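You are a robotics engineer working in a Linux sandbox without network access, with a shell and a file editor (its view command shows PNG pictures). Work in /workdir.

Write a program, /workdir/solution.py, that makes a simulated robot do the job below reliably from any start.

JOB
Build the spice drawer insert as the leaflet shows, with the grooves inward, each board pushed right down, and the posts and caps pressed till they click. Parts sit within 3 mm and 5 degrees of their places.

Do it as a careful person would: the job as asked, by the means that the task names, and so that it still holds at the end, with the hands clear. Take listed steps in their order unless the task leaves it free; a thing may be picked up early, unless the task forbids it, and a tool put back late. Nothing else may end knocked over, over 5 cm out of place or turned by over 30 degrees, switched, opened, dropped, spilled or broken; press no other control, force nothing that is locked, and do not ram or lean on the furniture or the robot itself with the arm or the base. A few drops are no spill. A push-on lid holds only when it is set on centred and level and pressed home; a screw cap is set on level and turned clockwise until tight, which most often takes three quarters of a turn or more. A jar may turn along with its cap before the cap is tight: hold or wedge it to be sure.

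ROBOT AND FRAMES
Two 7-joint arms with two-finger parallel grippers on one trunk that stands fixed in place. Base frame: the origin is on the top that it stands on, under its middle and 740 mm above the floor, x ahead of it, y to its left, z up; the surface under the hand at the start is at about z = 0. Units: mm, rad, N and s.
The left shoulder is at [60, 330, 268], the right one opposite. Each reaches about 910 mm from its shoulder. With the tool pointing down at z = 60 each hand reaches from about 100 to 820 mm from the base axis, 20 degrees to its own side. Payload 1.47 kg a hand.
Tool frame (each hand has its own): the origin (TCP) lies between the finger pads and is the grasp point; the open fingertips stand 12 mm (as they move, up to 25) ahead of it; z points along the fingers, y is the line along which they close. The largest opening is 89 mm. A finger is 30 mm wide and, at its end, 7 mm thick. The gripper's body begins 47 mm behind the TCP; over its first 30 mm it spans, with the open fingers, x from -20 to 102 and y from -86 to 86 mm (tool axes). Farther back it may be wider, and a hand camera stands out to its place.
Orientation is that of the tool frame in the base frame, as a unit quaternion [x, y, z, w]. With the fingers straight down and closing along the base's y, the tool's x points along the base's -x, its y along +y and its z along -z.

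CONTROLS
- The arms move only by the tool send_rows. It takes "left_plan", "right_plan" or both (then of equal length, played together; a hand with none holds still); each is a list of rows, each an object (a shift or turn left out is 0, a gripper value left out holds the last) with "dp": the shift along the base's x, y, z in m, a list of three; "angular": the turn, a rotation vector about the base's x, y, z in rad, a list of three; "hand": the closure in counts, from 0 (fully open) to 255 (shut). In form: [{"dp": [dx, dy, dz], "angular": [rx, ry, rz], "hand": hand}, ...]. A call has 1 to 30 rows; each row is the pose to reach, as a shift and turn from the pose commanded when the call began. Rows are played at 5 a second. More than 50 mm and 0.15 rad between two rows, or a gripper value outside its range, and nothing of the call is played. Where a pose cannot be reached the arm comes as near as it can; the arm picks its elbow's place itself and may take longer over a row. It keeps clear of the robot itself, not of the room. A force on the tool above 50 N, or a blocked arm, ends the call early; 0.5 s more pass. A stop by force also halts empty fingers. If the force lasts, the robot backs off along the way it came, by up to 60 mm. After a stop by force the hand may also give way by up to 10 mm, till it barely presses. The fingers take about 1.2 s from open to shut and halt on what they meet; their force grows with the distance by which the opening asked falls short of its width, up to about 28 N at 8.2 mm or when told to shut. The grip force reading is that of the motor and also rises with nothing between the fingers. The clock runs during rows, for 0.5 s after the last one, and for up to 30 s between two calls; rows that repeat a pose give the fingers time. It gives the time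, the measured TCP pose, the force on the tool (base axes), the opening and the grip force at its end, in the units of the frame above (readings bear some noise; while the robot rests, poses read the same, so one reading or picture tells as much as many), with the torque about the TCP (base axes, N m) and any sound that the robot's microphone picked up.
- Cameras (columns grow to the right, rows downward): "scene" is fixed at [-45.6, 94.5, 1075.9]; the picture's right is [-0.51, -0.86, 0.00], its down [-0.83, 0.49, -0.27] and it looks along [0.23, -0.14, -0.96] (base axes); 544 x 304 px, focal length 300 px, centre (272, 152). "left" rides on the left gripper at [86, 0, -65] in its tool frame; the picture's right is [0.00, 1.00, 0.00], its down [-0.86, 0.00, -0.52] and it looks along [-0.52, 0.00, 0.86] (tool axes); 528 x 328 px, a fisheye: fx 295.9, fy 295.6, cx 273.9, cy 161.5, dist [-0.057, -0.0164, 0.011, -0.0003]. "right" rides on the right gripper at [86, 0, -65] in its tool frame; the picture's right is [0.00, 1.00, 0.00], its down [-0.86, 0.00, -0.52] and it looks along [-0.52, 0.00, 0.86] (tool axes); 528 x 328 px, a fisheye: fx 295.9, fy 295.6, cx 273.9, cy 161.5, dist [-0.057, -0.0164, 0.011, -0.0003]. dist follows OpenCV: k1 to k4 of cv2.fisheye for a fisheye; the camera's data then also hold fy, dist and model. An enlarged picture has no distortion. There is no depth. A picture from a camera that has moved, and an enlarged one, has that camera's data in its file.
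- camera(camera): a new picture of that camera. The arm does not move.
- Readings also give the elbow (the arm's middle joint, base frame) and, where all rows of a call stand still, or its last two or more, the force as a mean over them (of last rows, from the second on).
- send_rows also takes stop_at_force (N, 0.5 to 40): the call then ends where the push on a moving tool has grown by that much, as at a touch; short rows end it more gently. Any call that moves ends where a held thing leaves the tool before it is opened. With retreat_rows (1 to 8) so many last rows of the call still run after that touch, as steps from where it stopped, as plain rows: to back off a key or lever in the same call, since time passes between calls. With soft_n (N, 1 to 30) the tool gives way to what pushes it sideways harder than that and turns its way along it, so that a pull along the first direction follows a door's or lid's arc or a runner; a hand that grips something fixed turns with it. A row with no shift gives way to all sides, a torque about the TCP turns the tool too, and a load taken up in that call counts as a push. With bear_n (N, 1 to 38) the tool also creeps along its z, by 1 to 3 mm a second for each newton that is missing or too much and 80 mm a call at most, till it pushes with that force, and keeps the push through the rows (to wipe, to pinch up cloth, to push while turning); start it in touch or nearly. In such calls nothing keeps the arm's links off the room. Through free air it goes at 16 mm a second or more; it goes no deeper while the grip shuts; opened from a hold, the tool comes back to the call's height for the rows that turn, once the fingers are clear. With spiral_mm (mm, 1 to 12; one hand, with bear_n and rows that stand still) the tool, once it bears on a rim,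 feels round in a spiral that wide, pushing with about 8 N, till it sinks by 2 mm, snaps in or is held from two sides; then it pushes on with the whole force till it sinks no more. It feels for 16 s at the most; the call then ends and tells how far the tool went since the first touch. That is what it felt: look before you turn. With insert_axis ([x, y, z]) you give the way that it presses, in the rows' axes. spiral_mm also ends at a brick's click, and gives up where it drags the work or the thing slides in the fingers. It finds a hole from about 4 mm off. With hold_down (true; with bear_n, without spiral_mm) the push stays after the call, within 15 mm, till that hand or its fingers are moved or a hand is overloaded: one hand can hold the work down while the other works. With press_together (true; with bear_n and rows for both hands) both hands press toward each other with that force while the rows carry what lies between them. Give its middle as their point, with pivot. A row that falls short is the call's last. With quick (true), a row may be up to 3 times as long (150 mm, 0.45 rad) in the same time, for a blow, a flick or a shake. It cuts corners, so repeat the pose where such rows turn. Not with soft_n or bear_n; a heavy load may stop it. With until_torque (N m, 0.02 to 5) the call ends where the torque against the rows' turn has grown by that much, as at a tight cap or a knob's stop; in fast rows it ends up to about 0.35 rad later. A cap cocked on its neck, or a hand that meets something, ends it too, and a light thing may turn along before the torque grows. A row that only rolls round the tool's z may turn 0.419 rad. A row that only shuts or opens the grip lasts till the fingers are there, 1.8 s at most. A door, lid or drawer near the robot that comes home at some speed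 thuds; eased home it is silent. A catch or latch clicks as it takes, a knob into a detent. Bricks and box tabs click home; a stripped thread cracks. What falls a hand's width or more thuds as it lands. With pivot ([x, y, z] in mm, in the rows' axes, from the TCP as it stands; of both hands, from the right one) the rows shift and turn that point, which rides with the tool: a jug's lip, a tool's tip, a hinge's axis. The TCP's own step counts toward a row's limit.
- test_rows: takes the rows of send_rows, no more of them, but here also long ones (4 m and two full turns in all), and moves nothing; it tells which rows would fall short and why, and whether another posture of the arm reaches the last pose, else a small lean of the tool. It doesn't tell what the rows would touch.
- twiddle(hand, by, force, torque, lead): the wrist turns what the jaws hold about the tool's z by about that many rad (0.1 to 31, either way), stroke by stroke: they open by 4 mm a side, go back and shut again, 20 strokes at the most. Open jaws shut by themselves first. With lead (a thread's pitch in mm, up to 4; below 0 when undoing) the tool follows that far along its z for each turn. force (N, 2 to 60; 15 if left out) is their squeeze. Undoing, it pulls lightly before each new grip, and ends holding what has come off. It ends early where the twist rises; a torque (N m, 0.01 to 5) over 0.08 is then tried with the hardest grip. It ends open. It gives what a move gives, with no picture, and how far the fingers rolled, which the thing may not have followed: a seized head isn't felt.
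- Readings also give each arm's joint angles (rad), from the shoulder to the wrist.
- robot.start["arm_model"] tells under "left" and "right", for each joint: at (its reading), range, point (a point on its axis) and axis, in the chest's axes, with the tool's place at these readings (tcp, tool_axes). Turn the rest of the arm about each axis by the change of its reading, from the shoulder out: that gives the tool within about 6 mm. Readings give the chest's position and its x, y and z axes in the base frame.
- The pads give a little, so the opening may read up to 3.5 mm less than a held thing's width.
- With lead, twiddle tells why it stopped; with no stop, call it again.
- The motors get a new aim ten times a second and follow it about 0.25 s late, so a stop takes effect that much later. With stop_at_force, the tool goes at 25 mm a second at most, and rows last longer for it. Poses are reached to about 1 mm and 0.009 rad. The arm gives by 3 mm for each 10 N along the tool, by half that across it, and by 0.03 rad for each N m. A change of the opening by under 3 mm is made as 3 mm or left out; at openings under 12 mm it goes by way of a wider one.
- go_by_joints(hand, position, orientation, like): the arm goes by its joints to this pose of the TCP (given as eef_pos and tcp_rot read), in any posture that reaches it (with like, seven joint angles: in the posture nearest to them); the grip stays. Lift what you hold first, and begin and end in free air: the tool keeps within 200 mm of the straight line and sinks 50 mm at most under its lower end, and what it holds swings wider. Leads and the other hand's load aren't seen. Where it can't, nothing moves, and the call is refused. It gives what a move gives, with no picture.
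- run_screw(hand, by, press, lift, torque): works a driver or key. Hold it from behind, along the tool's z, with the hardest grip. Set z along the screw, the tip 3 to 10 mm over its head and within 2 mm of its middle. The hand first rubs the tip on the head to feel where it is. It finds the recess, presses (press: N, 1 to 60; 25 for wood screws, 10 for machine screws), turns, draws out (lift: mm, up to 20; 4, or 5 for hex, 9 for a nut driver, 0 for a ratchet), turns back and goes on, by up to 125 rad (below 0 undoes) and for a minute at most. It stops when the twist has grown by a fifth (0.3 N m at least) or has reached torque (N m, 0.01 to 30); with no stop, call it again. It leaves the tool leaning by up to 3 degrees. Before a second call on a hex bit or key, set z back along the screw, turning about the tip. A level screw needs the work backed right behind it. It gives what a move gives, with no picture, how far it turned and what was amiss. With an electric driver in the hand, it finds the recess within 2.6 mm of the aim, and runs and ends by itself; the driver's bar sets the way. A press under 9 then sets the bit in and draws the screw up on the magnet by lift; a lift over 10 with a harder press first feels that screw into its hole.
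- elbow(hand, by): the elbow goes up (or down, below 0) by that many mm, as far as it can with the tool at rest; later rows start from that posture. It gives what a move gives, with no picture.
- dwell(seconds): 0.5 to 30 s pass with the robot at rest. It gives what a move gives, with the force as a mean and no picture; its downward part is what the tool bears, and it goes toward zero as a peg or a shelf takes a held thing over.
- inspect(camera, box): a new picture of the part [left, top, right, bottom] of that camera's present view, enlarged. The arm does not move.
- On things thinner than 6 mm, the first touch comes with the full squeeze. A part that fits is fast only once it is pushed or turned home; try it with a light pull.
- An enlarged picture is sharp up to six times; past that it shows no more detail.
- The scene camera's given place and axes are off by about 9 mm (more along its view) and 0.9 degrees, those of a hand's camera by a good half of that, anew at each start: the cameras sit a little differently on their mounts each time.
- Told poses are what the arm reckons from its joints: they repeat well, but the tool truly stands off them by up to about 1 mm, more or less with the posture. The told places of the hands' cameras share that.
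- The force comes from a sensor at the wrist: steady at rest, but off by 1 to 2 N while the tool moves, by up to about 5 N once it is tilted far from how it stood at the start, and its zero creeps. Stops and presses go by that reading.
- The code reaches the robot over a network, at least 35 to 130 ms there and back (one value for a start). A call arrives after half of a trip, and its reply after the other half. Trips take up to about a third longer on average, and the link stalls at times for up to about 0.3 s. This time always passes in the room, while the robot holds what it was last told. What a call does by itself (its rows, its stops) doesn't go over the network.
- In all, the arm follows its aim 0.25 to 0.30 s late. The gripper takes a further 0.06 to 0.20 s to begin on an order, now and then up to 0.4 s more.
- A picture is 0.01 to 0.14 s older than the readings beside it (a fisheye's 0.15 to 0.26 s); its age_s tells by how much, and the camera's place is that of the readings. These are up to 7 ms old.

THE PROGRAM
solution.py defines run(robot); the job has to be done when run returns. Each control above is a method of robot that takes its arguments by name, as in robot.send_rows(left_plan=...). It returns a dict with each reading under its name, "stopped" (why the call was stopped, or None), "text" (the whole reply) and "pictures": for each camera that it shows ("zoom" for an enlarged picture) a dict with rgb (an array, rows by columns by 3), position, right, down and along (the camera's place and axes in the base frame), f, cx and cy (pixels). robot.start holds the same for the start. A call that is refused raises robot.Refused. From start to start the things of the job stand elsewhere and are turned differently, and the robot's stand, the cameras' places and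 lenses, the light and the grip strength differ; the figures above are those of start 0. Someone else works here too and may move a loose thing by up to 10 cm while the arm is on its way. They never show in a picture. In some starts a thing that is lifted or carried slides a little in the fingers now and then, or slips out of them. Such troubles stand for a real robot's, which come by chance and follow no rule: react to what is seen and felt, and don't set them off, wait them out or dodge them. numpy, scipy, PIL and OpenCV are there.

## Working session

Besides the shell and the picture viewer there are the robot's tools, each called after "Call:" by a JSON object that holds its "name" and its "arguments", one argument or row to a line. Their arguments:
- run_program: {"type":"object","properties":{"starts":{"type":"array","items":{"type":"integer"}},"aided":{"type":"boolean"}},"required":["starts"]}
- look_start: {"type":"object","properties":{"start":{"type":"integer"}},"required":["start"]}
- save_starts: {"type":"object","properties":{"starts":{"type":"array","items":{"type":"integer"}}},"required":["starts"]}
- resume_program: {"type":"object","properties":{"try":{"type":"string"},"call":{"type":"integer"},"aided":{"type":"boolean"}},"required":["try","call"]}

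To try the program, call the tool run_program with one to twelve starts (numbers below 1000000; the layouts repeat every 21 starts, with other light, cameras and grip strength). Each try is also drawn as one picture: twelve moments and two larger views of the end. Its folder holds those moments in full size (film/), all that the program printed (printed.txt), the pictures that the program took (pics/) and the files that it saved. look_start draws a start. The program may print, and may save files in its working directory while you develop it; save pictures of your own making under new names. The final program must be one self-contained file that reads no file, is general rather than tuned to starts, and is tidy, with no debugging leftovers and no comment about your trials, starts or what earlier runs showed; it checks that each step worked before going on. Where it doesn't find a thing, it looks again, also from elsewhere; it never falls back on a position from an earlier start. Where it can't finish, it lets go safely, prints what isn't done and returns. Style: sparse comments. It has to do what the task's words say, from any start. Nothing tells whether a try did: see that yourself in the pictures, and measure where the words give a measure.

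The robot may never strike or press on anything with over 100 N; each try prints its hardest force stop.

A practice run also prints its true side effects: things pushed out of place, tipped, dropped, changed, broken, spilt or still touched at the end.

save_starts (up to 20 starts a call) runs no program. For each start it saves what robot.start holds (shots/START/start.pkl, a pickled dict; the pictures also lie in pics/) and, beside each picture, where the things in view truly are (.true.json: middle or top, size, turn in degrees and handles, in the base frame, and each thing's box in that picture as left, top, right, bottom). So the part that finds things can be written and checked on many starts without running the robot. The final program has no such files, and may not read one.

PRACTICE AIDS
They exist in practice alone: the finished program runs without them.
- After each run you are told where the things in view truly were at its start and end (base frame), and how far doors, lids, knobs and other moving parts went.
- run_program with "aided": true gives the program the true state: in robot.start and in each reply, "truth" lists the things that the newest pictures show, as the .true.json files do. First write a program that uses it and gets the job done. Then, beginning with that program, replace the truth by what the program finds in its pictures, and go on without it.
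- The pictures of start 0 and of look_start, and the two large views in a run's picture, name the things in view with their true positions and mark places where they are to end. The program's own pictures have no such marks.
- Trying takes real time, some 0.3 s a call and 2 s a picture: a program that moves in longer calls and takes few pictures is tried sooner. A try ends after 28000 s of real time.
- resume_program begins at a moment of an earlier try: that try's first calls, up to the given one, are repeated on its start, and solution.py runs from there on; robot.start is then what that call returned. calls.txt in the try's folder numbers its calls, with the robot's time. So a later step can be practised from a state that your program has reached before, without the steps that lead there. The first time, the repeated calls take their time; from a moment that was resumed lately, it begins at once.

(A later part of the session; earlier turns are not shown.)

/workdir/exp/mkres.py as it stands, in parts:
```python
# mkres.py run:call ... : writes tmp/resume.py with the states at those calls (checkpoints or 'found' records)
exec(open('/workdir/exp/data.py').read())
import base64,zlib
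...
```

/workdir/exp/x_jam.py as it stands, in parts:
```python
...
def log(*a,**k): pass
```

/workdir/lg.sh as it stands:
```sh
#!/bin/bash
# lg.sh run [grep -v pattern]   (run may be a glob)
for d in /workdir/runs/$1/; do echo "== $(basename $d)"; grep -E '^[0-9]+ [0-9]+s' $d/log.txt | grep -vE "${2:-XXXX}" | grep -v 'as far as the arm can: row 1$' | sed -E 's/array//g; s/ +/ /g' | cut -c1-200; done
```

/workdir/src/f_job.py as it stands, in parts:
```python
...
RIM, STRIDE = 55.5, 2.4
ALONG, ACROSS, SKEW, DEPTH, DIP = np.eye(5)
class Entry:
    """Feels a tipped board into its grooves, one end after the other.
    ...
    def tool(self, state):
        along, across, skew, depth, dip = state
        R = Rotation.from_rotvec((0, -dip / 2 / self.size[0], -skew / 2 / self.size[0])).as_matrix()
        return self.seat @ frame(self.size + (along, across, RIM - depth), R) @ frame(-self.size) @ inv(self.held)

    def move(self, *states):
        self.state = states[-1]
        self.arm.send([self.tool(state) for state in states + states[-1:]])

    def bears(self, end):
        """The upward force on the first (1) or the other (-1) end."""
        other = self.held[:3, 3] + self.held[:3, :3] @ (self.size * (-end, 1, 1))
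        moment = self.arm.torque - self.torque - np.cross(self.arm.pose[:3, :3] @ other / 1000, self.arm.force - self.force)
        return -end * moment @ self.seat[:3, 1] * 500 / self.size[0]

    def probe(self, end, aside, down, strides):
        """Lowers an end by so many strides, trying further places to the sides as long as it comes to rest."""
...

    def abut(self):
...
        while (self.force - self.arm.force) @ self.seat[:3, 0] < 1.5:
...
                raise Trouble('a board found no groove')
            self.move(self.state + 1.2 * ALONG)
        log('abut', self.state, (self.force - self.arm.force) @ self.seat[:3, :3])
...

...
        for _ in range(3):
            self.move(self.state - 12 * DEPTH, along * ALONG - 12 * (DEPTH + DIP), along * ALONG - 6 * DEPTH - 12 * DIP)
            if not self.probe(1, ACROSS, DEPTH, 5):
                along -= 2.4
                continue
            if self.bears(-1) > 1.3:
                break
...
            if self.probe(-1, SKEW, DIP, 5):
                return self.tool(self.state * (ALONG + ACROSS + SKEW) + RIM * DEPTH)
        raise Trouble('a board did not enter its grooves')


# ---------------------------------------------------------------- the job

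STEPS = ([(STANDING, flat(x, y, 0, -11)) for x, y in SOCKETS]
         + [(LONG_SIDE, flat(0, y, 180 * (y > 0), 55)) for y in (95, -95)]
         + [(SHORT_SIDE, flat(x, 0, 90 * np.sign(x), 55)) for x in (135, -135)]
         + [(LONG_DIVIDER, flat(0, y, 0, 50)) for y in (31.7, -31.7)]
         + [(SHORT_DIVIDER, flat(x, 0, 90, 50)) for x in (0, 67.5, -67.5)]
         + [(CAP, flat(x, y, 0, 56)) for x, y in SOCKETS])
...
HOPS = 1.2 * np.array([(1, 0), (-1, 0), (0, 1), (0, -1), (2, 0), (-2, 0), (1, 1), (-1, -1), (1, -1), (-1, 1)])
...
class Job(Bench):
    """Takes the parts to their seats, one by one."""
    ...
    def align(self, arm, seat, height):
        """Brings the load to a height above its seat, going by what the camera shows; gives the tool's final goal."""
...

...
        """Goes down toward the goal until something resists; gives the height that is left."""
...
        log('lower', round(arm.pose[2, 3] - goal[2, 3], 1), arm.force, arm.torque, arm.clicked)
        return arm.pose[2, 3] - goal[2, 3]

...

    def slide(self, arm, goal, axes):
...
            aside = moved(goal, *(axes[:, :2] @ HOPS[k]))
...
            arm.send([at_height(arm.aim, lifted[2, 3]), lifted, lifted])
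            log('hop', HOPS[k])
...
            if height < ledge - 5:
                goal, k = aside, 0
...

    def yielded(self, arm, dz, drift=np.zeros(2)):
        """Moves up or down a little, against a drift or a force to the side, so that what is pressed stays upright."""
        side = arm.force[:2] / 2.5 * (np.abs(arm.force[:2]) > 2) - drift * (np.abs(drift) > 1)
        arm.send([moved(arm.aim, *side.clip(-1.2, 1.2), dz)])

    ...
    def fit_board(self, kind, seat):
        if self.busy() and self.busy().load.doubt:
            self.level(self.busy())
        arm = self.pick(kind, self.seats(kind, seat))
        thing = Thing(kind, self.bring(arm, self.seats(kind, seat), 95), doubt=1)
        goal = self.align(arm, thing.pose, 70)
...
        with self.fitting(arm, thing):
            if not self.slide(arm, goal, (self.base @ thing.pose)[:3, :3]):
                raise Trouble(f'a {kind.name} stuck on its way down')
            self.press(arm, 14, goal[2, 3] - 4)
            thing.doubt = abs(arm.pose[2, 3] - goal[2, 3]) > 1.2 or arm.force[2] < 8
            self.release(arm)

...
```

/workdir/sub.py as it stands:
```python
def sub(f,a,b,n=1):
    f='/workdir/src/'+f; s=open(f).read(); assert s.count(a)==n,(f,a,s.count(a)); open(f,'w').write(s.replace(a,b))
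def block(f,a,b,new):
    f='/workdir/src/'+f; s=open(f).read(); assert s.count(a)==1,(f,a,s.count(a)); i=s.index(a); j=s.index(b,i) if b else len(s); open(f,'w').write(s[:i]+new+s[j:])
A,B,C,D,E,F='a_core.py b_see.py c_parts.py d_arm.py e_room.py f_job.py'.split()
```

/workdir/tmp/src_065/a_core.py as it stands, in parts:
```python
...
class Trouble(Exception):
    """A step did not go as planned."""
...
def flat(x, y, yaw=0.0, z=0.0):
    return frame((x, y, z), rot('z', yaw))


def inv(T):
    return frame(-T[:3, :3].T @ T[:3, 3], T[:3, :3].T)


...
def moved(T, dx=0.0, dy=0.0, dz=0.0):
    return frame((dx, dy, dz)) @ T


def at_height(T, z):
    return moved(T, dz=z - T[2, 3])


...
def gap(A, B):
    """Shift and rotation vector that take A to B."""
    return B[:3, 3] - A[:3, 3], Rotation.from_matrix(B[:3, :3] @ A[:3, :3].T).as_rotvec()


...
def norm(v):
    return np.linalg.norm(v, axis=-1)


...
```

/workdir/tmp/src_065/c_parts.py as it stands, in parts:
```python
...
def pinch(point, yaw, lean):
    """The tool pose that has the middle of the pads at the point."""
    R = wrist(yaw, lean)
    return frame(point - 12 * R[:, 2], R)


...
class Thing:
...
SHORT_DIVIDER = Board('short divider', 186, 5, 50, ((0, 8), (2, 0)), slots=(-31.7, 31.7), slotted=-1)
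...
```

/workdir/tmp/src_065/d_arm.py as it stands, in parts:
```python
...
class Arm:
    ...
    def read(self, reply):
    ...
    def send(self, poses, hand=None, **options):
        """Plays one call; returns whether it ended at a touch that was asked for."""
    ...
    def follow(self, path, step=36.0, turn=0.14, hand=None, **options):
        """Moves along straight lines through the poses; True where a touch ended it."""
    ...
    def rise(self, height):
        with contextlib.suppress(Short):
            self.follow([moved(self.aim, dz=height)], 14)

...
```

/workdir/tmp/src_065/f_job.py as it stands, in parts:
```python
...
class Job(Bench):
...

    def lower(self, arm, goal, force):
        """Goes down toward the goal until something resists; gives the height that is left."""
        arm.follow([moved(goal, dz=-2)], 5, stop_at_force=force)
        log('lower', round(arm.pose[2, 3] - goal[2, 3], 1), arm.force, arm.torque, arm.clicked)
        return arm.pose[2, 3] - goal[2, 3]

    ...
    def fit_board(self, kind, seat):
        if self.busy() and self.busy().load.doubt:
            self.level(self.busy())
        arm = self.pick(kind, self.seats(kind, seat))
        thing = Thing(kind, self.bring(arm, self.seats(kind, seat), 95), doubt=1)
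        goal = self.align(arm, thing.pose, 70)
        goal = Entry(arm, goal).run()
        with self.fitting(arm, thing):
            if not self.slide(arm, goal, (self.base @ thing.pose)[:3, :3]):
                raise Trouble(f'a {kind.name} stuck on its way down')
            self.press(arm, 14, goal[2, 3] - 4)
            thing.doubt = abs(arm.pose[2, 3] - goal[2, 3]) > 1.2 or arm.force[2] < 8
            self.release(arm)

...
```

```bash
cd /workdir && cat > tmp/ed63.py <<'EOF'
import sys; sys.path.insert(0,'/workdir')
from sub import *
block(F,"    def abut(self):","# ---------------------------------------------------------------- the job",'''    def abut(self):
        """Slides the first end up to its groove's floor, and gives how far along that is."""
        while (self.force - self.arm.force) @ self.seat[:3, 0] < 1.5:
            if self.state @ ALONG > 7:
                raise Trouble('a board found no groove')
            self.move(self.state + 1.2 * ALONG)
        log('abut', self.state, (self.force - self.arm.force) @ self.seat[:3, :3])
        return self.state @ ALONG

    def run(self, further):
        """Gives the tool's goal once both ends are in. The sides give way to a divider, so it has more play than they have."""
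        along, play = (-1.2, 1.2) if self.arm.load.kind.grooves else (0.6 + further, 3.6)
        for _ in range(3):
            self.move(self.state - 12 * DEPTH, along * ALONG - 12 * (DEPTH + DIP), along * ALONG - 6 * DEPTH - 12 * DIP)
            if not self.probe(1, ACROSS, DEPTH, 5):
                along -= 2.4
                continue
            if self.bears(-1) > 1.3:
                break
            along = self.abut() + 0.8
            self.move(self.state - play * ALONG)
            if self.probe(-1, SKEW, DIP, 5):
                return self.tool(self.state * (ALONG + ACROSS + SKEW) + RIM * DEPTH)
        raise Trouble('a board did not enter its grooves')


''')
sub(F,'''    def lower(self, arm, goal, force):
        """Goes down toward the goal until something resists; gives the height that is left."""
        arm.follow([moved(goal, dz=-2)], 5, stop_at_force=force)
''','''    def lower(self, arm, goal, force, step=5):
        """Goes down toward the goal until something resists; gives the height that is left."""
        arm.follow([moved(goal, dz=-2)], step, stop_at_force=force)
''')
block(F,"    def slide(self, arm, goal, axes):","    def yielded(",'''    def slide(self, arm, goal, axes):
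        """Lowers a board in its grooves, too gently to wedge it. Where it comes to rest, it hops to the sides until it passes."""
        height, k = self.lower(arm, goal, 5, 1.3), 0
        while height > 8 and k < len(HOPS):
            aside = moved(goal, *(axes[:, :2] @ HOPS[k]))
            lifted = at_height(aside, arm.pose[2, 3] + 5)
            arm.send([at_height(arm.aim, lifted[2, 3]), lifted, lifted])
            log('hop', HOPS[k])
            ledge, height, k = height, self.lower(arm, aside, 5, 1.3), k + 1
            if height < ledge - 5:
                goal, k = aside, 0
        return height <= 8

''')
sub(F,'''        goal = Entry(arm, goal).run()
''','''        self.tried['entry'] += 1
        goal = Entry(arm, goal).run(1.2 * (self.tried['entry'] % 2 == 0))
''')
EOF
python tmp/ed63.py; cat exp/mkres.py; ls runs/065_start73/ck_7* runs/062_start79/ck_[56]*; ./lg.sh 062_start79 | awk '$1>=590 && $1<=626'
cat > exp/x_entry.py <<'EOF'


# ---- harness: a held divider goes in and out again with errors added
def _build(job):
    arm=job.right; kind,seat=STEPS[len(job.fitted)]
    job.loose.remove(min((t for t in job.loose if t.kind is kind),key=lambda t:abs(t.pose[1,3]-(-485 if kind is SHORT_DIVIDER else YLONG))))
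    arm.read(REC.start); arm.aim=arm.pose; arm.parked=False; job.left.read(REC.start); job.left.aim=job.left.pose; job.left.parked=True
    arm.load=Thing(kind,inv(pinch((0,0,-10),0,0))); arm.rise(45)
    pose=min((seat@t for t in kind.turns),key=lambda S:norm(gap(job.base@S,arm.pose@arm.load.pose)[1]))
    rng=np.random.default_rng(SEED)
    for k in range(TRIALS):
        e=rng.normal(size=3)*(1.1,0.9,0.3)*(k>0); log('TRIAL',k,e)
        try:
            goal=job.align(arm,pose,70); S=job.base@pose
            goal=S@flat(*e)@inv(S)@goal
            goal=Entry(arm,goal).run(0); ok=job.slide(arm,goal,S[:3,:3]); log('RESULT',ok)
        except Trouble as why: log('RESULT',why)
        if not arm.load: break
        arm.follow([moved(arm.aim,dz=10)],5); log('pull',arm.force); arm.rise((job.base@pose@inv(arm.load.pose))[2,3]+72-arm.aim[2,3]); log('out',arm.force)
Job.build=_build; Job.finish=lambda job: None
SEED,TRIALS,YLONG=1,16,125
EOF
```

```text
# mkres.py run:call ... : writes tmp/resume.py with the states at those calls (checkpoints or 'found' records)
exec(open('/workdir/exp/data.py').read())
import base64,zlib
out={}
for a in sys.argv[1:]:
    run,n=a.split(':'); run='runs/'+run; n=int(n)
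    if os.path.exists(f'{run}/ck_{n}.txt'): s=open(f'{run}/ck_{n}.txt').read()
    else:
        f=open(run+'/data.pkl','rb')
        while True:
            r=pickle.load(f)
            if r[0]==n and isinstance(r[2],dict): break
        s=base64.b64encode(zlib.compress(pickle.dumps(r[2]))).decode()
    cs=calls(run); k=n
    while 't' not in cs[k][2]: k-=1
    out[cs[k][2]['t']]=s; print(a,'resume at call',k,cs[k][0],cs[k][2]['t'])
open('tmp/resume.py','w').write('RESUME=%r\n'%out)
runs/062_start79/ck_505.txt
runs/062_start79/ck_554.txt
runs/062_start79/ck_604.txt
runs/065_start73/ck_700.txt
runs/065_start73/ck_753.txt
592 701s probe -1 [1.2 0. 0. 6. 0. ]
594 705s lower -0.2 [-0.6 -0.4 -0.3] [ 0.14 -0.02 -0.03] False
595 706s press 69.1 [-1.4 -1.1 1.9] False [0.1 0. ]
596 706s press 69.0 [-3.7 -1.7 6.5] False [0.2 0. ]
597 707s press 68.9 [-0.8 -2.9 7.2] False [0.2 0. ]
598 708s press 68.8 [-3.5 -1.3 9.7] False [0.3 0. ]
599 709s press 68.7 [-2.1 -2. 11.2] False [0.2 0. ]
600 710s press 68.6 [-1.1 -1.2 12.2] False [0.1 0. ]
604 715s STEP 8 long divider
606 715s plan right long divider 0 [0. 0.7 0. ] [309. 125.] [-180. -0. -0.] [175. -0. -0.]
615 726s grip long divider 5 4.8 [ 0.44 -0.24 -0.47] [-0.6 -0.6 -0.3]
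621 732s held long divider [1 0 0] yaw 0 tilt 0
621 732s track [0.09 0.52 0. ] -0.05 0.83
621 732s in hand [-0.71 0.11 -0. ] [ 0. 0. -0.66]
621 732s align [ 1.62 -0.01 -24.95] [ 2.85 -2.05 -4.5 ]
625 736s held long divider [1 1 0] yaw 0 tilt 0
625 736s track [-0.38 -0.05 0. ] -0.03 0.89
625 736s in hand [-0.17 -0.02 -0. ] [-0. 0. 0.32]
625 736s align [-0.54 -0.19 -0.3 ] [-5.47 0.35 4.17]
```

```bash
cd /workdir && ls && wc -l src/*.py && cat exp/x_entry.py
```

```text
__pycache__
ar.sh
exp
f1.sh
fin.py
geo.py
lg.sh
mk.sh
old
pics
rs.sh
runs
shots
solution.py
src
start0
sub.py
tmp
tools_sheet.py
   220 src/a_core.py
   276 src/b_see.py
   286 src/c_parts.py
   203 src/c_stray.py
   176 src/d_arm.py
    91 src/e_room.py
   974 src/f_job.py
  2226 total


# ---- harness: a held divider goes in and out again with errors added
def _build(job):
    arm=job.right; kind,seat=STEPS[len(job.fitted)]
    job.loose.remove(min((t for t in job.loose if t.kind is kind),key=lambda t:abs(t.pose[1,3]-(-485 if kind is SHORT_DIVIDER else YLONG))))
    arm.read(REC.start); arm.aim=arm.pose; arm.parked=False; job.left.read(REC.start); job.left.aim=job.left.pose; job.left.parked=True
    arm.load=Thing(kind,inv(pinch((0,0,-10),0,0))); arm.rise(45)
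    pose=min((seat@t for t in kind.turns),key=lambda S:norm(gap(job.base@S,arm.pose@arm.load.pose)[1]))
    rng=np.random.default_rng(SEED)
    for k in range(TRIALS):
        e=rng.normal(size=3)*(1.1,0.9,0.3)*(k>0); log('TRIAL',k,e)
        try:
            goal=job.align(arm,pose,70); S=job.base@pose
            goal=S@flat(*e)@inv(S)@goal
            goal=Entry(arm,goal).run(0); ok=job.slide(arm,goal,S[:3,:3]); log('RESULT',ok)
        except Trouble as why: log('RESULT',why)
        if not arm.load: break
        arm.follow([moved(arm.aim,dz=10)],5); log('pull',arm.force); arm.rise((job.base@pose@inv(arm.load.pose))[2,3]+72-arm.aim[2,3]); log('out',arm.force)
Job.build=_build; Job.finish=lambda job: None
SEED,TRIALS,YLONG=1,16,125
```

```bash
cd /workdir && sed -n 1,520p src/f_job.py
```

```text
# ---------------------------------------------------------------- the bench

OPEN, SAG, HOVER = 89, 12, 60
POSTURE = (0, -0.4, 0, 2.0, 0, 1.5, -1.57)
SURVEY = {'right': [((310, -180, 440), -90, 24), ((335, 75, 370), -90, 24), ((300, -445, 350), -90, 24),
                    ((440, -510, 400), -100, 8), ((140, -590, 400), -160, 24)],
          'left': [((150, 160, 420), 70, 24), ((440, 190, 420), 90, 24)]}
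CALIBRATION = {'right': [((70, -90, 300), -60, 30), ((-60, -10, 290), -25, 0), ((0, 130, 300), -90, 0),
                         ((0, 80, 230), -100, 35), ((110, 0, 260), -175, 0), ((60, 20, 210), -100, 35)],
               'left': [((-40, 110, 300), 20, 20), ((0, 60, 240), 90, 35), ((-20, 130, 300), -90, 0),
                        ((90, 20, 280), 170, 10)]}
RING_VIEWS = (-60, 50), (-60, 0), (0, 0), (60, 0), (60, 50), (0, 45)
HAUNTS = (340, -470), (360, 130), (230, 250), (60, 130), (90, -160), (130, -590)


class Bench:
    """Knows where things are, and moves the hands among them."""

    def __init__(self, robot):
        self.arms = self.left, self.right = Arm(robot, 'left'), Arm(robot, 'right')
        self.ground = ground_heights(self.arms)
        self.base, self.loose, self.fitted, self.trail = None, [], [], []

    def busy(self):
        return next((arm for arm in self.arms if arm.load), None)

    def boxes(self, base=None, but=None):
        base = self.base if base is None else base
        return [b for things, T in ((self.loose, np.eye(4)), (self.fitted, base)) for thing in things if thing is not but for b in thing.boxes(T)]

    def solids(self, but=None):
        return [] if self.base is None else self.boxes(but=but) + posed(self.base, BASE_BODY)

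    def relief(self, but=None):
        return Relief(self.ground, self.solids(but))

    def go(self, arm, T, hand=None):
        """Takes a hand, with what it holds, over everything to the pose."""
        self.park(self.arms[arm is self.left])
        if not self.travel(arm, T, hand):
            self.home(arm)
            if not self.travel(arm, T, hand):
                raise Trouble('there is no clear way')

    def above(self, arm, T, height, hand, least):
        """Takes a hand over the pose: to the height and opening that are wished, or else to those that were tested."""
        self.park(self.arms[arm is self.left])
        if not self.travel(arm, moved(T, dz=height), hand):
            self.go(arm, moved(T, dz=HOVER), least)

    def travel(self, arm, T, hand=None, relief=None):
        path = self.way(arm, T, max(arm.width, hand or 0), arm.load, relief or self.relief())
        if not path:
            return False
        arm.parked = False
        try:
            arm.follow(path, hand=hand)
        except Short:
            return False
        arm.lift_elbow()
        return True

    def way(self, arm, T, opening, load, relief, lead=(), then=()):
        """A clear path to the pose that the arm can follow, between a lead and a sequel if they are given, or None.

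        A cap, which would roll away if it fell far, stays as low as it can.
        """
        A, low = lead[-1] if lead else arm.aim, load and isinstance(load.kind, Cap)
        load = skin(load.boxes(), 6) if load else np.zeros((0, 3))
        wide = [at_height(arm.outward(Q, 340), max(Q[2, 3], 200)) for Q in (A, T)]
        ahead = [at_height(moved(Q, dx=max(0, 240 - Q[0, 3])), max(Q[2, 3], 150)) for Q in (A, T)]
        for via, delay in (([], 0), (wide, 0), ([], 0.3), (wide, 0.4), (ahead, 0))[:4 + (min(A[0, 3], T[0, 3]) < 150)]:
            poses = [Q for a, b in zip([A] + via, via + [T]) for Q in arm.swing(a, b, delay)]
            if low and not via:
                poses[:-1] = [at_height(Q, min(Q[2, 3], A[2, 3])) for Q in poses[:-1]]
            path = relief.over(poses, [np.r_[arm.points(Q, opening), apply(moved(Q, dz=-SAG), load)] for Q in poses])
            if path:
                verdict = arm.reaches([*lead, *thinned(path, 30 - len(lead) - len(then)), *then], opening)
                if verdict is not None:
                    return path if verdict else None
        return None

    def approach(self, arm, T, opening, load, relief, lead=()):
        """A few poses that lead over to the pose, down to it and up again, or None if the arm has no leeway there."""
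        inward = (arm.shoulder - T[:3, 3]) * (1, 1, 0)
        then = [moved(T, *(4 * inward / norm(inward) - (0, 0, 2))), moved(T, dz=HOVER)]
        path = self.way(arm, then[-1], opening, load, relief, lead, then)
        return path and thinned(path, 10) + then

    def home(self, arm):
        """Takes the arm to its usual posture, high above the table."""
        T = frame((360, 200 * arm.side, 330) if arm.load else (330, 330 * arm.side, 360), wrist(90 * arm.side))
        if not self.travel(arm, T):
            arm.rise(T[2, 3] - arm.aim[2, 3])
        arm.parked = False
        arm.jump(T, POSTURE)

    def park(self, arm):
        if not arm.parked:
            T = frame((290, 510 * arm.side, 330), wrist(130 * arm.side))
            if not self.travel(arm, T) or arm.wound():
                self.home(arm)
                self.travel(arm, T)
            arm.parked = True

    def wake(self):
        for arm in self.arms:
            x, y, _ = arm.pose[:3, 3]
            arm.follow([frame((min(x, 380), y, 370), arm.pose[:3, :3])], 45, hand=OPEN)
        for arm in self.arms:
            arm.jump(frame((330, 330 * arm.side, 350), wrist(90 * arm.side)), POSTURE)

    def visit(self, arm, T, relief):
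        """Takes the hand to the pose if it can be there."""
        hand = None if arm.load else OPEN
        return arm.strain(T) + relief.crowding(arm.points(T, OPEN)) < np.inf and self.travel(arm, T, hand, relief)

    def tour(self, arm, poses, insist=False):
        """Pictures from those of the poses that the arm can take, if it is to insist also by way of its home."""
        views, relief = [], self.relief()
        self.park(self.arms[arm is self.left])
        if arm.wound():
            self.home(arm)
        for T in poses:
            there = self.visit(arm, T, relief)
            if insist and not there:
                self.home(arm)
                there = self.visit(arm, T, relief)
            if there:
                views.append(arm.look().without(arm.load))
            else:
                log('skipped view', T[:3, 3], relief.crowding(arm.points(T, OPEN)))
        return views

    def survey(self, turn):
        return [view for arm in (self.left, self.right) for view in self.tour(
            arm, [eye_pose(eye, yaw + turn, lean) for eye, yaw, lean in SURVEY[arm.name]], True)]

    def get_to_know(self, turn):
        """Finds the base, learns how the cameras sit, maps the table and finds the parts."""
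        views = self.survey(turn)
        self.base = next((T for T in map(spot_base, views[2:] + views[:2]) if T is not None), None)
        if self.base is None:
            raise Lost('the base was not found')
        self.ground, self.loose = ground_heights(self.arms, views, self.base), []
        for arm in (self.left, self.right):
            poses = [eye_pose(self.base[:3, 3] + offset, yaw, lean) for offset, yaw, lean in CALIBRATION[arm.name]]
            more = self.tour(arm, poses)
            base, share = fit(more, BASE_EDGES, self.base, LEVEL, (14, 11, 8, 5, 3, 2, 1.2, 1.2), camera=arm.camera)
            log('cal', arm.name, len(more), base[:3, 3], round(yaw_of(base), 2), round(share, 2), arm.camera.mount)
            if share < 0.85 or len(more) < 3:
                arm.camera.mount = np.zeros(6)
                raise Lost('the base did not show clearly')
            self.base = base
        self.ground = ground_heights(self.arms, views, self.base)
        self.note(views, BOARDS)
        log('loose', sorted(collections.Counter(t.kind.name + t.kind.__class__.__name__[0] for t in self.loose).items()))

    def ring(self, point, turn):
        """Pictures of a place from several sides."""
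        arm = self.left if point[1] > 60 else self.right
        yaw = np.degrees(np.arctan2(*(arm.shoulder[:2] - point)[::-1])) + turn
        return self.tour(arm, [view_pose((*point, 30), 310, yaw + side, lean) for side, lean in RING_VIEWS])

    def overlook(self, arm, turn):
        """Pictures of the base."""
        poses = [view_pose(self.base[:3, 3], 340, yaw * arm.side + turn, lean) for yaw, lean in ((100, 24), (70, 10), (160, 10))]
        return self.tour(arm, poses, True)

    def missing(self):
        wanted = collections.Counter(kind.name for kind, _ in STEPS[len(self.fitted):])
        return wanted - collections.Counter(thing.kind.name for thing in self.loose)

    def take_stock(self, turn):
        """Looks over the table again for the base and the loose parts, and for missing ones first where things went wrong."""
        if self.busy():
            return self.find_base(self.overlook(self.busy(), turn))
        views = self.survey(turn)
        self.find_base(views)
        self.loose = [thing for thing in self.loose if thing.kind in BOARDS]
        self.note(views)
        for place in (*self.trail, self.base[:2, 3], *HAUNTS):
            if not self.missing():
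                break
            log('missing', dict(self.missing()), place)
            views += self.ring(place, turn)
            self.note(views)
            while self.seek(views):
                self.note(views)
        log('loose', sorted(collections.Counter(t.kind.name + t.kind.__class__.__name__[0] for t in self.loose).items()))

    def seek(self, views):
        """Looks for a missing board in any attitude; True if one was found."""
        boards = [board for board in BOARDS if board.name in self.missing()]
        if not boards:
            return False
        traces = [Traces(view, self.solids()) for view in views]
        edges = spot_edges(traces, self.relief())
        found = [(*Slab(board).spot(traces, edges), board) for board in boards]
        found += [(0.4, thing.pose, thing.kind) for view in views[::-1]
                  for thing in spot_boards(view, self.base, self.solids(), [board for board in boards if board.grooves])]
        rating, T, board = max(found, key=lambda f: f[0])
        if rating > 0.34:
            P = skin(posed(T, board.body), 6)
            sunk = self.base[2, 3] * within(self.base, P, 146, 106) - P[:, 2]
            self.loose.append(astray(board, moved(T, dz=np.clip(sunk.max(), 0, 4))))
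            log('found', board.name, round(rating, 2), (T @ board.body[0][0])[:3, 3], round(yaw_of(T)), 'tilt', round(np.degrees(np.arccos(T[2, 2]))), data=_state(self))
        return rating > 0.34

    def fit_base(self, views, T, reaches):
        """How well the views show the base and its fitted sides near that pose, and where."""
        outline = copy.copy(BASE_EDGES)
        for thing in self.fitted:
            if thing.kind in (LONG_SIDE, SHORT_SIDE):
                outline.join(thing.kind.sparse, thing.pose)
        return fit(views, outline, T, LEVEL, reaches, posed(frame((0, 0, -1)), self.boxes(T)))[::-1]

    def find_base(self, views):
        views, found = [view for view in views if view.camera is views[-1].camera], []
        spotted = [spot_base(view, len(self.fitted) > 6) for view in views[:4]]
        spotted = [at_height(T, self.base[2, 3]) @ flat(0, 0, 180 * (abs(wrap(yaw_of(T) - yaw_of(self.base))) > 90))
                   for T in spotted if T is not None]
        for shift in ((0, 0, 0), *itertools.product((14, -14), (14, -14), (4, -4))):
            for T in [self.base] + spotted:
                found.append(self.fit_base(views, self.fit_base(views, T @ flat(*shift), (12, 8, 5))[1], (5, 3, 2, 1.2)))
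            share, T = max(found, key=lambda f: f[0])
            if share > 0.75:
                break
        log('base', gap(self.base, T)[0], round(yaw_of(T) - yaw_of(self.base), 1), [round(f[0], 2) for f in found])
        if share < 0.55:
            raise Lost('the base was not found')
        self.base = T

    def floor(self, kind, T):
        """The height of what a post or cap rests on there."""
        if within(self.base, T[:3, 3], 150, 110):
            return self.base[2, 3]
        return 1.0 if kind is STANDING and self.ground_at(T, 16) > 0 else 0.0

    def inland(self, point, shift):
        """Whether the shift keeps the point well on the table, or takes it away from the edge."""
        ends = [np.clip(point[:2] + t * shift[:2], (-20, TABLE[2]), (TABLE[1] - 40, TABLE[3] - 40)) for t in (0, 1)]
        before, after = norm(point[:2] + np.outer((0, 1), shift[:2]) - ends)
        return after == 0 or after < before - 10

    def ground_at(self, T, reach):
        (x, y), n = np.round((T[:2, 3] - ROOM[::2]) / 2).astype(int), reach // 2
        return self.ground[y - n:y + n + 1, x - n:x + n + 1].max()

    def note(self, views, boards=()):
        """Lists the loose posts and caps anew, and upright boards of the given kinds."""
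        self.loose, found = [thing for thing in self.loose if not isinstance(thing.kind, Small)], []
        known = [b for thing in self.fitted for b in thing.boxes(self.base)]
        for view in views:
            found += [(2 + thing.kind.length / 1000 - norm(thing.pose[:2, 3] - view.eye[:2]) / 10000, thing)
                      for thing in spot_boards(view, self.base, known, boards)]
            if view.smalls is None:
                view.smalls = [(score, kind, T) for kind in (LYING, STANDING, CAP) for score, T in kind.spot(view, view.area)]
            found += [(score - norm(T[:2, 3] - view.eye[:2]) / 1000, Thing(kind, at_height(T, self.floor(kind, T))))
                      for score, kind, T in view.smalls if not hidden(view.eye, apply(T, (0, 0, kind.top)), known + NECK, 3)]
        for _, thing in sorted(found, key=lambda f: -f[0]):
            P = skin([(B, half * 0.7) for B, half in thing.boxes()], 8)
            if ((thing.kind not in BOARDS or thing.kind.name in self.missing()) and 0 <= self.ground_at(thing.pose, 8) <= 20
                    and not inside(P, self.boxes(), 3).any()):
                self.loose.append(thing)

    def track(self, view):
        """Measures the base anew, if enough of it is in view; False where it is not in its place."""
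        if view.shows(apply(self.base, BASE_EDGES.P)).sum() < 60:
            log('track: not in view')
            return True
        starts = [(0, 0, 6), (0, 0, 2), (3, 0, 3), (-3, 0, 3), (0, 3, 3), (0, -3, 3)]
        share, base = max((self.fit_base([view], self.base @ flat(x, y), (reach, min(reach, 3), 1.5, 1.2)) for x, y, reach in starts),
                          key=lambda f: f[0])
        log('track', gap(self.base, base)[0], round(yaw_of(base) - yaw_of(self.base), 2), round(share, 2))
        if share > 0.45:
            self.base = base
        return share > 0.45

    def examine(self, arm, thing):
        """The pose of a part that is about where it is listed, or None."""
        view, kind, T = arm.look(), thing.kind, thing.pose
        if isinstance(kind, Fallen):
            return kind.measure(view, T, self.solids(but=thing))
        if kind in BOARDS:
            seen = kind.measure(view, T)
            return kind.spot(view, T) if seen is None else seen
        zoom = arm.zoom(view, kind.corners(T, 8))
        if zoom is None:
            return None
        if isinstance(kind, Cap):
            starts = [Q for _, Q in CAP.spot(zoom, around(T, 65), T[2, 3], 1, 1.0, (yaw_of(T),))]
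            seen = next(filter(None, (Cap.identify(zoom, Q) for Q in starts + [T])), None)
            log('examine', kind.name, len(starts), seen and gap(T, seen.pose)[0], data=(kind.__class__.__name__, T, seen and seen.pose))
            if seen and seen.kind is not kind:
                thing.kind, thing.pose = seen.kind, seen.pose
                raise Trouble('a cap lies another way up')
            return seen and seen.pose
        turns = tuple(yaw_of(T) + np.arange(-12, 13, 4))
        starts = [Q for _, Q in kind.spot(zoom, around(T, 65), T[2, 3], 1, 1.0, turns) if norm(gap(T, Q)[0]) < 12]
        seen = next((Q for Q in (kind.measure(zoom, Q) for Q in starts + [T]) if Q is not None), None)
        log('examine', kind.name, len(starts), None if seen is None else (gap(T, seen)[0], round(wrap(yaw_of(seen) - yaw_of(T)), 1)), data=(kind.__class__.__name__, T, seen))
        return seen


# ---------------------------------------------------------------- a board into its grooves

RIM, STRIDE = 55.5, 2.4
ALONG, ACROSS, SKEW, DEPTH, DIP = np.eye(5)


class Entry:
    """Feels a tipped board into its grooves, one end after the other.

    A state tells where the first end's lower corner is (along, across, below the rim) and how the other one differs.
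    """

    def __init__(self, arm, goal):
        self.arm, self.size = arm, np.array([arm.load.kind.length / 2, 0, -arm.load.kind.height])
        self.state = -12 * (DEPTH + DIP)
        for yaw in (0, 180):
            self.held = arm.load.pose @ flat(0, 0, yaw)
            self.seat = goal @ self.held
            if arm.reaches([self.tool(self.state), self.tool(6 * DEPTH - 12 * DIP)]):
                break
        self.move(self.state)
        self.force, self.torque = arm.force, arm.torque

    def tool(self, state):
        along, across, skew, depth, dip = state
        R = Rotation.from_rotvec((0, -dip / 2 / self.size[0], -skew / 2 / self.size[0])).as_matrix()
        return self.seat @ frame(self.size + (along, across, RIM - depth), R) @ frame(-self.size) @ inv(self.held)

    def move(self, *states):
        self.state = states[-1]
        self.arm.send([self.tool(state) for state in states + states[-1:]])

    def bears(self, end):
        """The upward force on the first (1) or the other (-1) end."""
        other = self.held[:3, 3] + self.held[:3, :3] @ (self.size * (-end, 1, 1))
        moment = self.arm.torque - self.torque - np.cross(self.arm.pose[:3, :3] @ other / 1000, self.arm.force - self.force)
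        return -end * moment @ self.seat[:3, 1] * 500 / self.size[0]

    def probe(self, end, aside, down, strides):
        """Lowers an end by so many strides, trying further places to the sides as long as it comes to rest."""
        for shift in (0, 1, -2, 3, -4, 5, -6, 7, -8):
            if shift:
                lifted = self.state - 6 * down
                self.move(lifted, lifted + shift * aside, lifted + shift * aside, self.state + shift * aside)
            while self.bears(end) < 1.3:
                if strides == 0:
                    log('probe', end, self.state)
                    return True
                self.move(self.state + STRIDE * down)
                strides -= 1
            log('rests', end, self.state, round(self.bears(end), 1), round(self.bears(-end), 1))
            strides = max(strides, 1)
        return False

    def abut(self):
        """Slides the first end up to its groove's floor, and gives how far along that is."""
        while (self.force - self.arm.force) @ self.seat[:3, 0] < 1.5:
            if self.state @ ALONG > 7:
                raise Trouble('a board found no groove')
            self.move(self.state + 1.2 * ALONG)
        log('abut', self.state, (self.force - self.arm.force) @ self.seat[:3, :3])
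        return self.state @ ALONG

    def run(self, further):
        """Gives the tool's goal once both ends are in. The sides give way to a divider, so it has more play than they have."""
        along, play = (-1.2, 1.2) if self.arm.load.kind.grooves else (0.6 + further, 3.6)
        for _ in range(3):
            self.move(self.state - 12 * DEPTH, along * ALONG - 12 * (DEPTH + DIP), along * ALONG - 6 * DEPTH - 12 * DIP)
            if not self.probe(1, ACROSS, DEPTH, 5):
                along -= 2.4
                continue
            if self.bears(-1) > 1.3:
                break
            along = self.abut() + 0.8
            self.move(self.state - play * ALONG)
            if self.probe(-1, SKEW, DIP, 5):
                return self.tool(self.state * (ALONG + ACROSS + SKEW) + RIM * DEPTH)
        raise Trouble('a board did not enter its grooves')


# ---------------------------------------------------------------- the job

STEPS = ([(STANDING, flat(x, y, 0, -11)) for x, y in SOCKETS]
         + [(LONG_SIDE, flat(0, y, 180 * (y > 0), 55)) for y in (95, -95)]
         + [(SHORT_SIDE, flat(x, 0, 90 * np.sign(x), 55)) for x in (135, -135)]
         + [(LONG_DIVIDER, flat(0, y, 0, 50)) for y in (31.7, -31.7)]
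         + [(SHORT_DIVIDER, flat(x, 0, 90, 50)) for x in (0, 67.5, -67.5)]
         + [(CAP, flat(x, y, 0, 56)) for x, y in SOCKETS])

TURNS = (0, 0, 0, 20, -20, 10, -10, 0, 15, -15)
RUBS = list(itertools.product((1.2, 2.2, 3.4, 4.6), (0, 180)))
HOPS = 1.2 * np.array([(1, 0), (-1, 0), (0, 1), (0, -1), (2, 0), (-2, 0), (1, 1), (-1, -1), (1, -1), (-1, 1)])

Choice = collections.namedtuple('Choice', 'cost tool part tag')


class Job(Bench):
    """Takes the parts to their seats, one by one."""

    def __init__(self, robot):
        super().__init__(robot)
        self.tried, self.ready, self.settled = collections.Counter(), False, np.eye(4)

    def ranked(self, arm, relief, items, grip, opening):
        """The items, (cost, pose of the part, tag), at which the hand fits, the cheapest first."""
        choices = [Choice(cost + arm.strain(T @ grip), T @ grip, T, tag) for cost, T, tag in items]
        choices = [c._replace(cost=c.cost + relief.crowding(arm.points(c.tool, opening))) for c in choices if c.cost < np.inf]
        return sorted((c for c in choices if c.cost < np.inf), key=lambda c: c.cost)

    def holds(self, arm, relief, sources, grasp):
        """The ranked ways to use the grasp on one of the sources with nothing else between the jaws."""
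        between = grid((-15, 16, -grasp.opening / 2, grasp.opening / 2), 3.0, tip_reach(grasp.opening) - 4)
        return [c for c in self.ranked(arm, relief, sources, grasp.pose, grasp.opening)
                if not (isinstance(c.tag.kind, Fallen) and inside(apply(c.tool, between), self.boxes(but=c.tag)).any())]

    @staticmethod
    def mark(arm, grasp):
        return arm.name, *np.round(grasp.pose[:3, 3] / 3)

    def plan(self, things, targets):
        """The arm, the thing and the grasp with which it is best taken to one of the targets, or None."""
        relief, kind, options, leads = self.relief(), things[0].kind, [], {}
        sources = [(thing.doubt, thing.pose @ turn, thing) for thing in things for turn in kind.turns]
        for arm, grasp in itertools.product(self.arms, kind.grasps):
            picks = self.holds(arm, relief, sources, grasp)
            cost = grasp.cost + kind.hands[arm.name] + 3 * self.tried[self.mark(arm, grasp)]
            options.append((cost, arm, grasp, picks, picks and self.ranked(arm, relief, targets, grasp.pose, grasp.width + 9)))
        for _ in range(80):
            options = [option for option in options if option[3] and option[4]]
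            if not options:
                break
            _c, arm, grasp, picks, places = min(options, key=lambda o: o[0] + o[3][0].cost + o[4][0].cost)
            self.park(self.arms[arm is self.left])
            if arm.wound():
                self.home(arm)
            key = picks[0].tool.tobytes() + arm.aim.tobytes()
            if key not in leads:
                leads[key] = self.approach(arm, picks[0].tool, grasp.opening, None, relief)
            if not leads[key]:
                del picks[0]
            elif not self.approach(arm, places[0].tool, grasp.width + 9, Thing(kind, inv(grasp.pose)), relief, leads[key]):
                del places[0]
            else:
                thing = picks[0].tag
                thing.pose = picks[0].part
                log('plan', arm.name, kind.name, _, np.round([_c, picks[0].cost, places[0].cost], 1), np.round(picks[0].tool[:2, 3]), np.round(wrist_angles(picks[0].tool)), np.round(wrist_angles(places[0].tool)))
                return arm, thing, grasp
        return None

    @staticmethod
    def lifted(thing):
        return [(0, moved(thing.pose, dz=80), None)]

    def choose(self, kind, targets):
        """A plan for a part of the kind, which is first dragged into the open if need be."""
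        things = [thing for thing in self.loose if thing.kind is kind]
        for k in range(3 if things else 0):
            choice = self.plan(things, targets)
            if choice:
                return choice
            awkward = (thing for thing in things if kind in (LYING, CAP, UPTURNED) or not self.plan([thing], self.lifted(thing)))
            if k == 2 or not any(self.drag(thing) for thing in awkward):
                break
        raise Stuck(f'no {kind.name} can be taken')

    def pick(self, kind, targets):
        """Lifts a part of the kind so that it can be brought to one of the targets; gives the arm."""
        if self.busy():
            return self.busy()
        for _ in range(8):
            arm, thing, grasp = self.choose(kind, targets)
            T, mark = thing.pose @ grasp.pose, self.mark(arm, grasp)
            yaw, lean, _ = wrist_angles(T)
            self.tried[mark] += 1
            oblique = kind in (LYING, ON_EDGE) and lean < 1
            if not (oblique and self.visit(arm, view_pose(thing.pose[:3, 3], 190, yaw, 10), self.relief())):
                self.above(arm, T, 70 if isinstance(kind, Small) else 105, OPEN, grasp.opening)
            expected, seen = thing.pose, self.examine(arm, thing)
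            if seen is None:
                self.loose.remove(thing)
                raise Lost(f'a {kind.name} is not where it was')
            thing.pose, T = seen, seen @ grasp.pose
            if not near(seen, expected, 8, 12):
                self.tried[mark] -= 1
            elif self.approach(arm, T, grasp.opening, None, self.relief()):
                break
        else:
            raise Lost(f'a {kind.name} does not show clearly')
        arm.open_to(grasp.opening)
        if not near(arm.aim, T, 120, 15):
            self.go(arm, moved(T, dz=HOVER))
        self.loose.remove(thing)
        self.grasp(arm, thing, grasp)
        arm.follow([moved(arm.aim, dz=30)], 8)
        return arm

    def grasp(self, arm, thing, grasp, **options):
        """Goes down on the thing and shuts the fingers on it."""
        T = thing.pose @ grasp.pose
        arm.follow([moved(T, dz=42)])
        arm.follow([T], 5, stop_at_force=6)
        if not near(arm.pose, T, 3, 2):
            raise Lost(f'the fingers met something on the way to a {thing.kind.name}')
        pose = frame((inv(arm.pose) @ T)[:3, 3]) @ inv(grasp.pose)
        if grasp.width > 45:
            arm.open_to(grasp.width - grasp.slack - 9)
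        if arm.width > grasp.width - grasp.slack - 6:
            arm.shut(**options)
        log('grip', thing.kind.name, round(grasp.width, 1), arm.width, (inv(arm.pose) @ T)[:3, 3], arm.force)
        if not -4.5 - grasp.slack < arm.width - grasp.width < 1.5 + grasp.slack:
            raise Lost(f'the fingers did not close on a {thing.kind.name}')
        arm.load = Thing(thing.kind, moved(pose, dy=-pose[1, 3]))

    def touch(self, arm, thing, points, depth, shift=(0, 0, 0)):
        """Takes the shut fingertips to a point on the thing, or up to a depth below it, with room for the shift.
```

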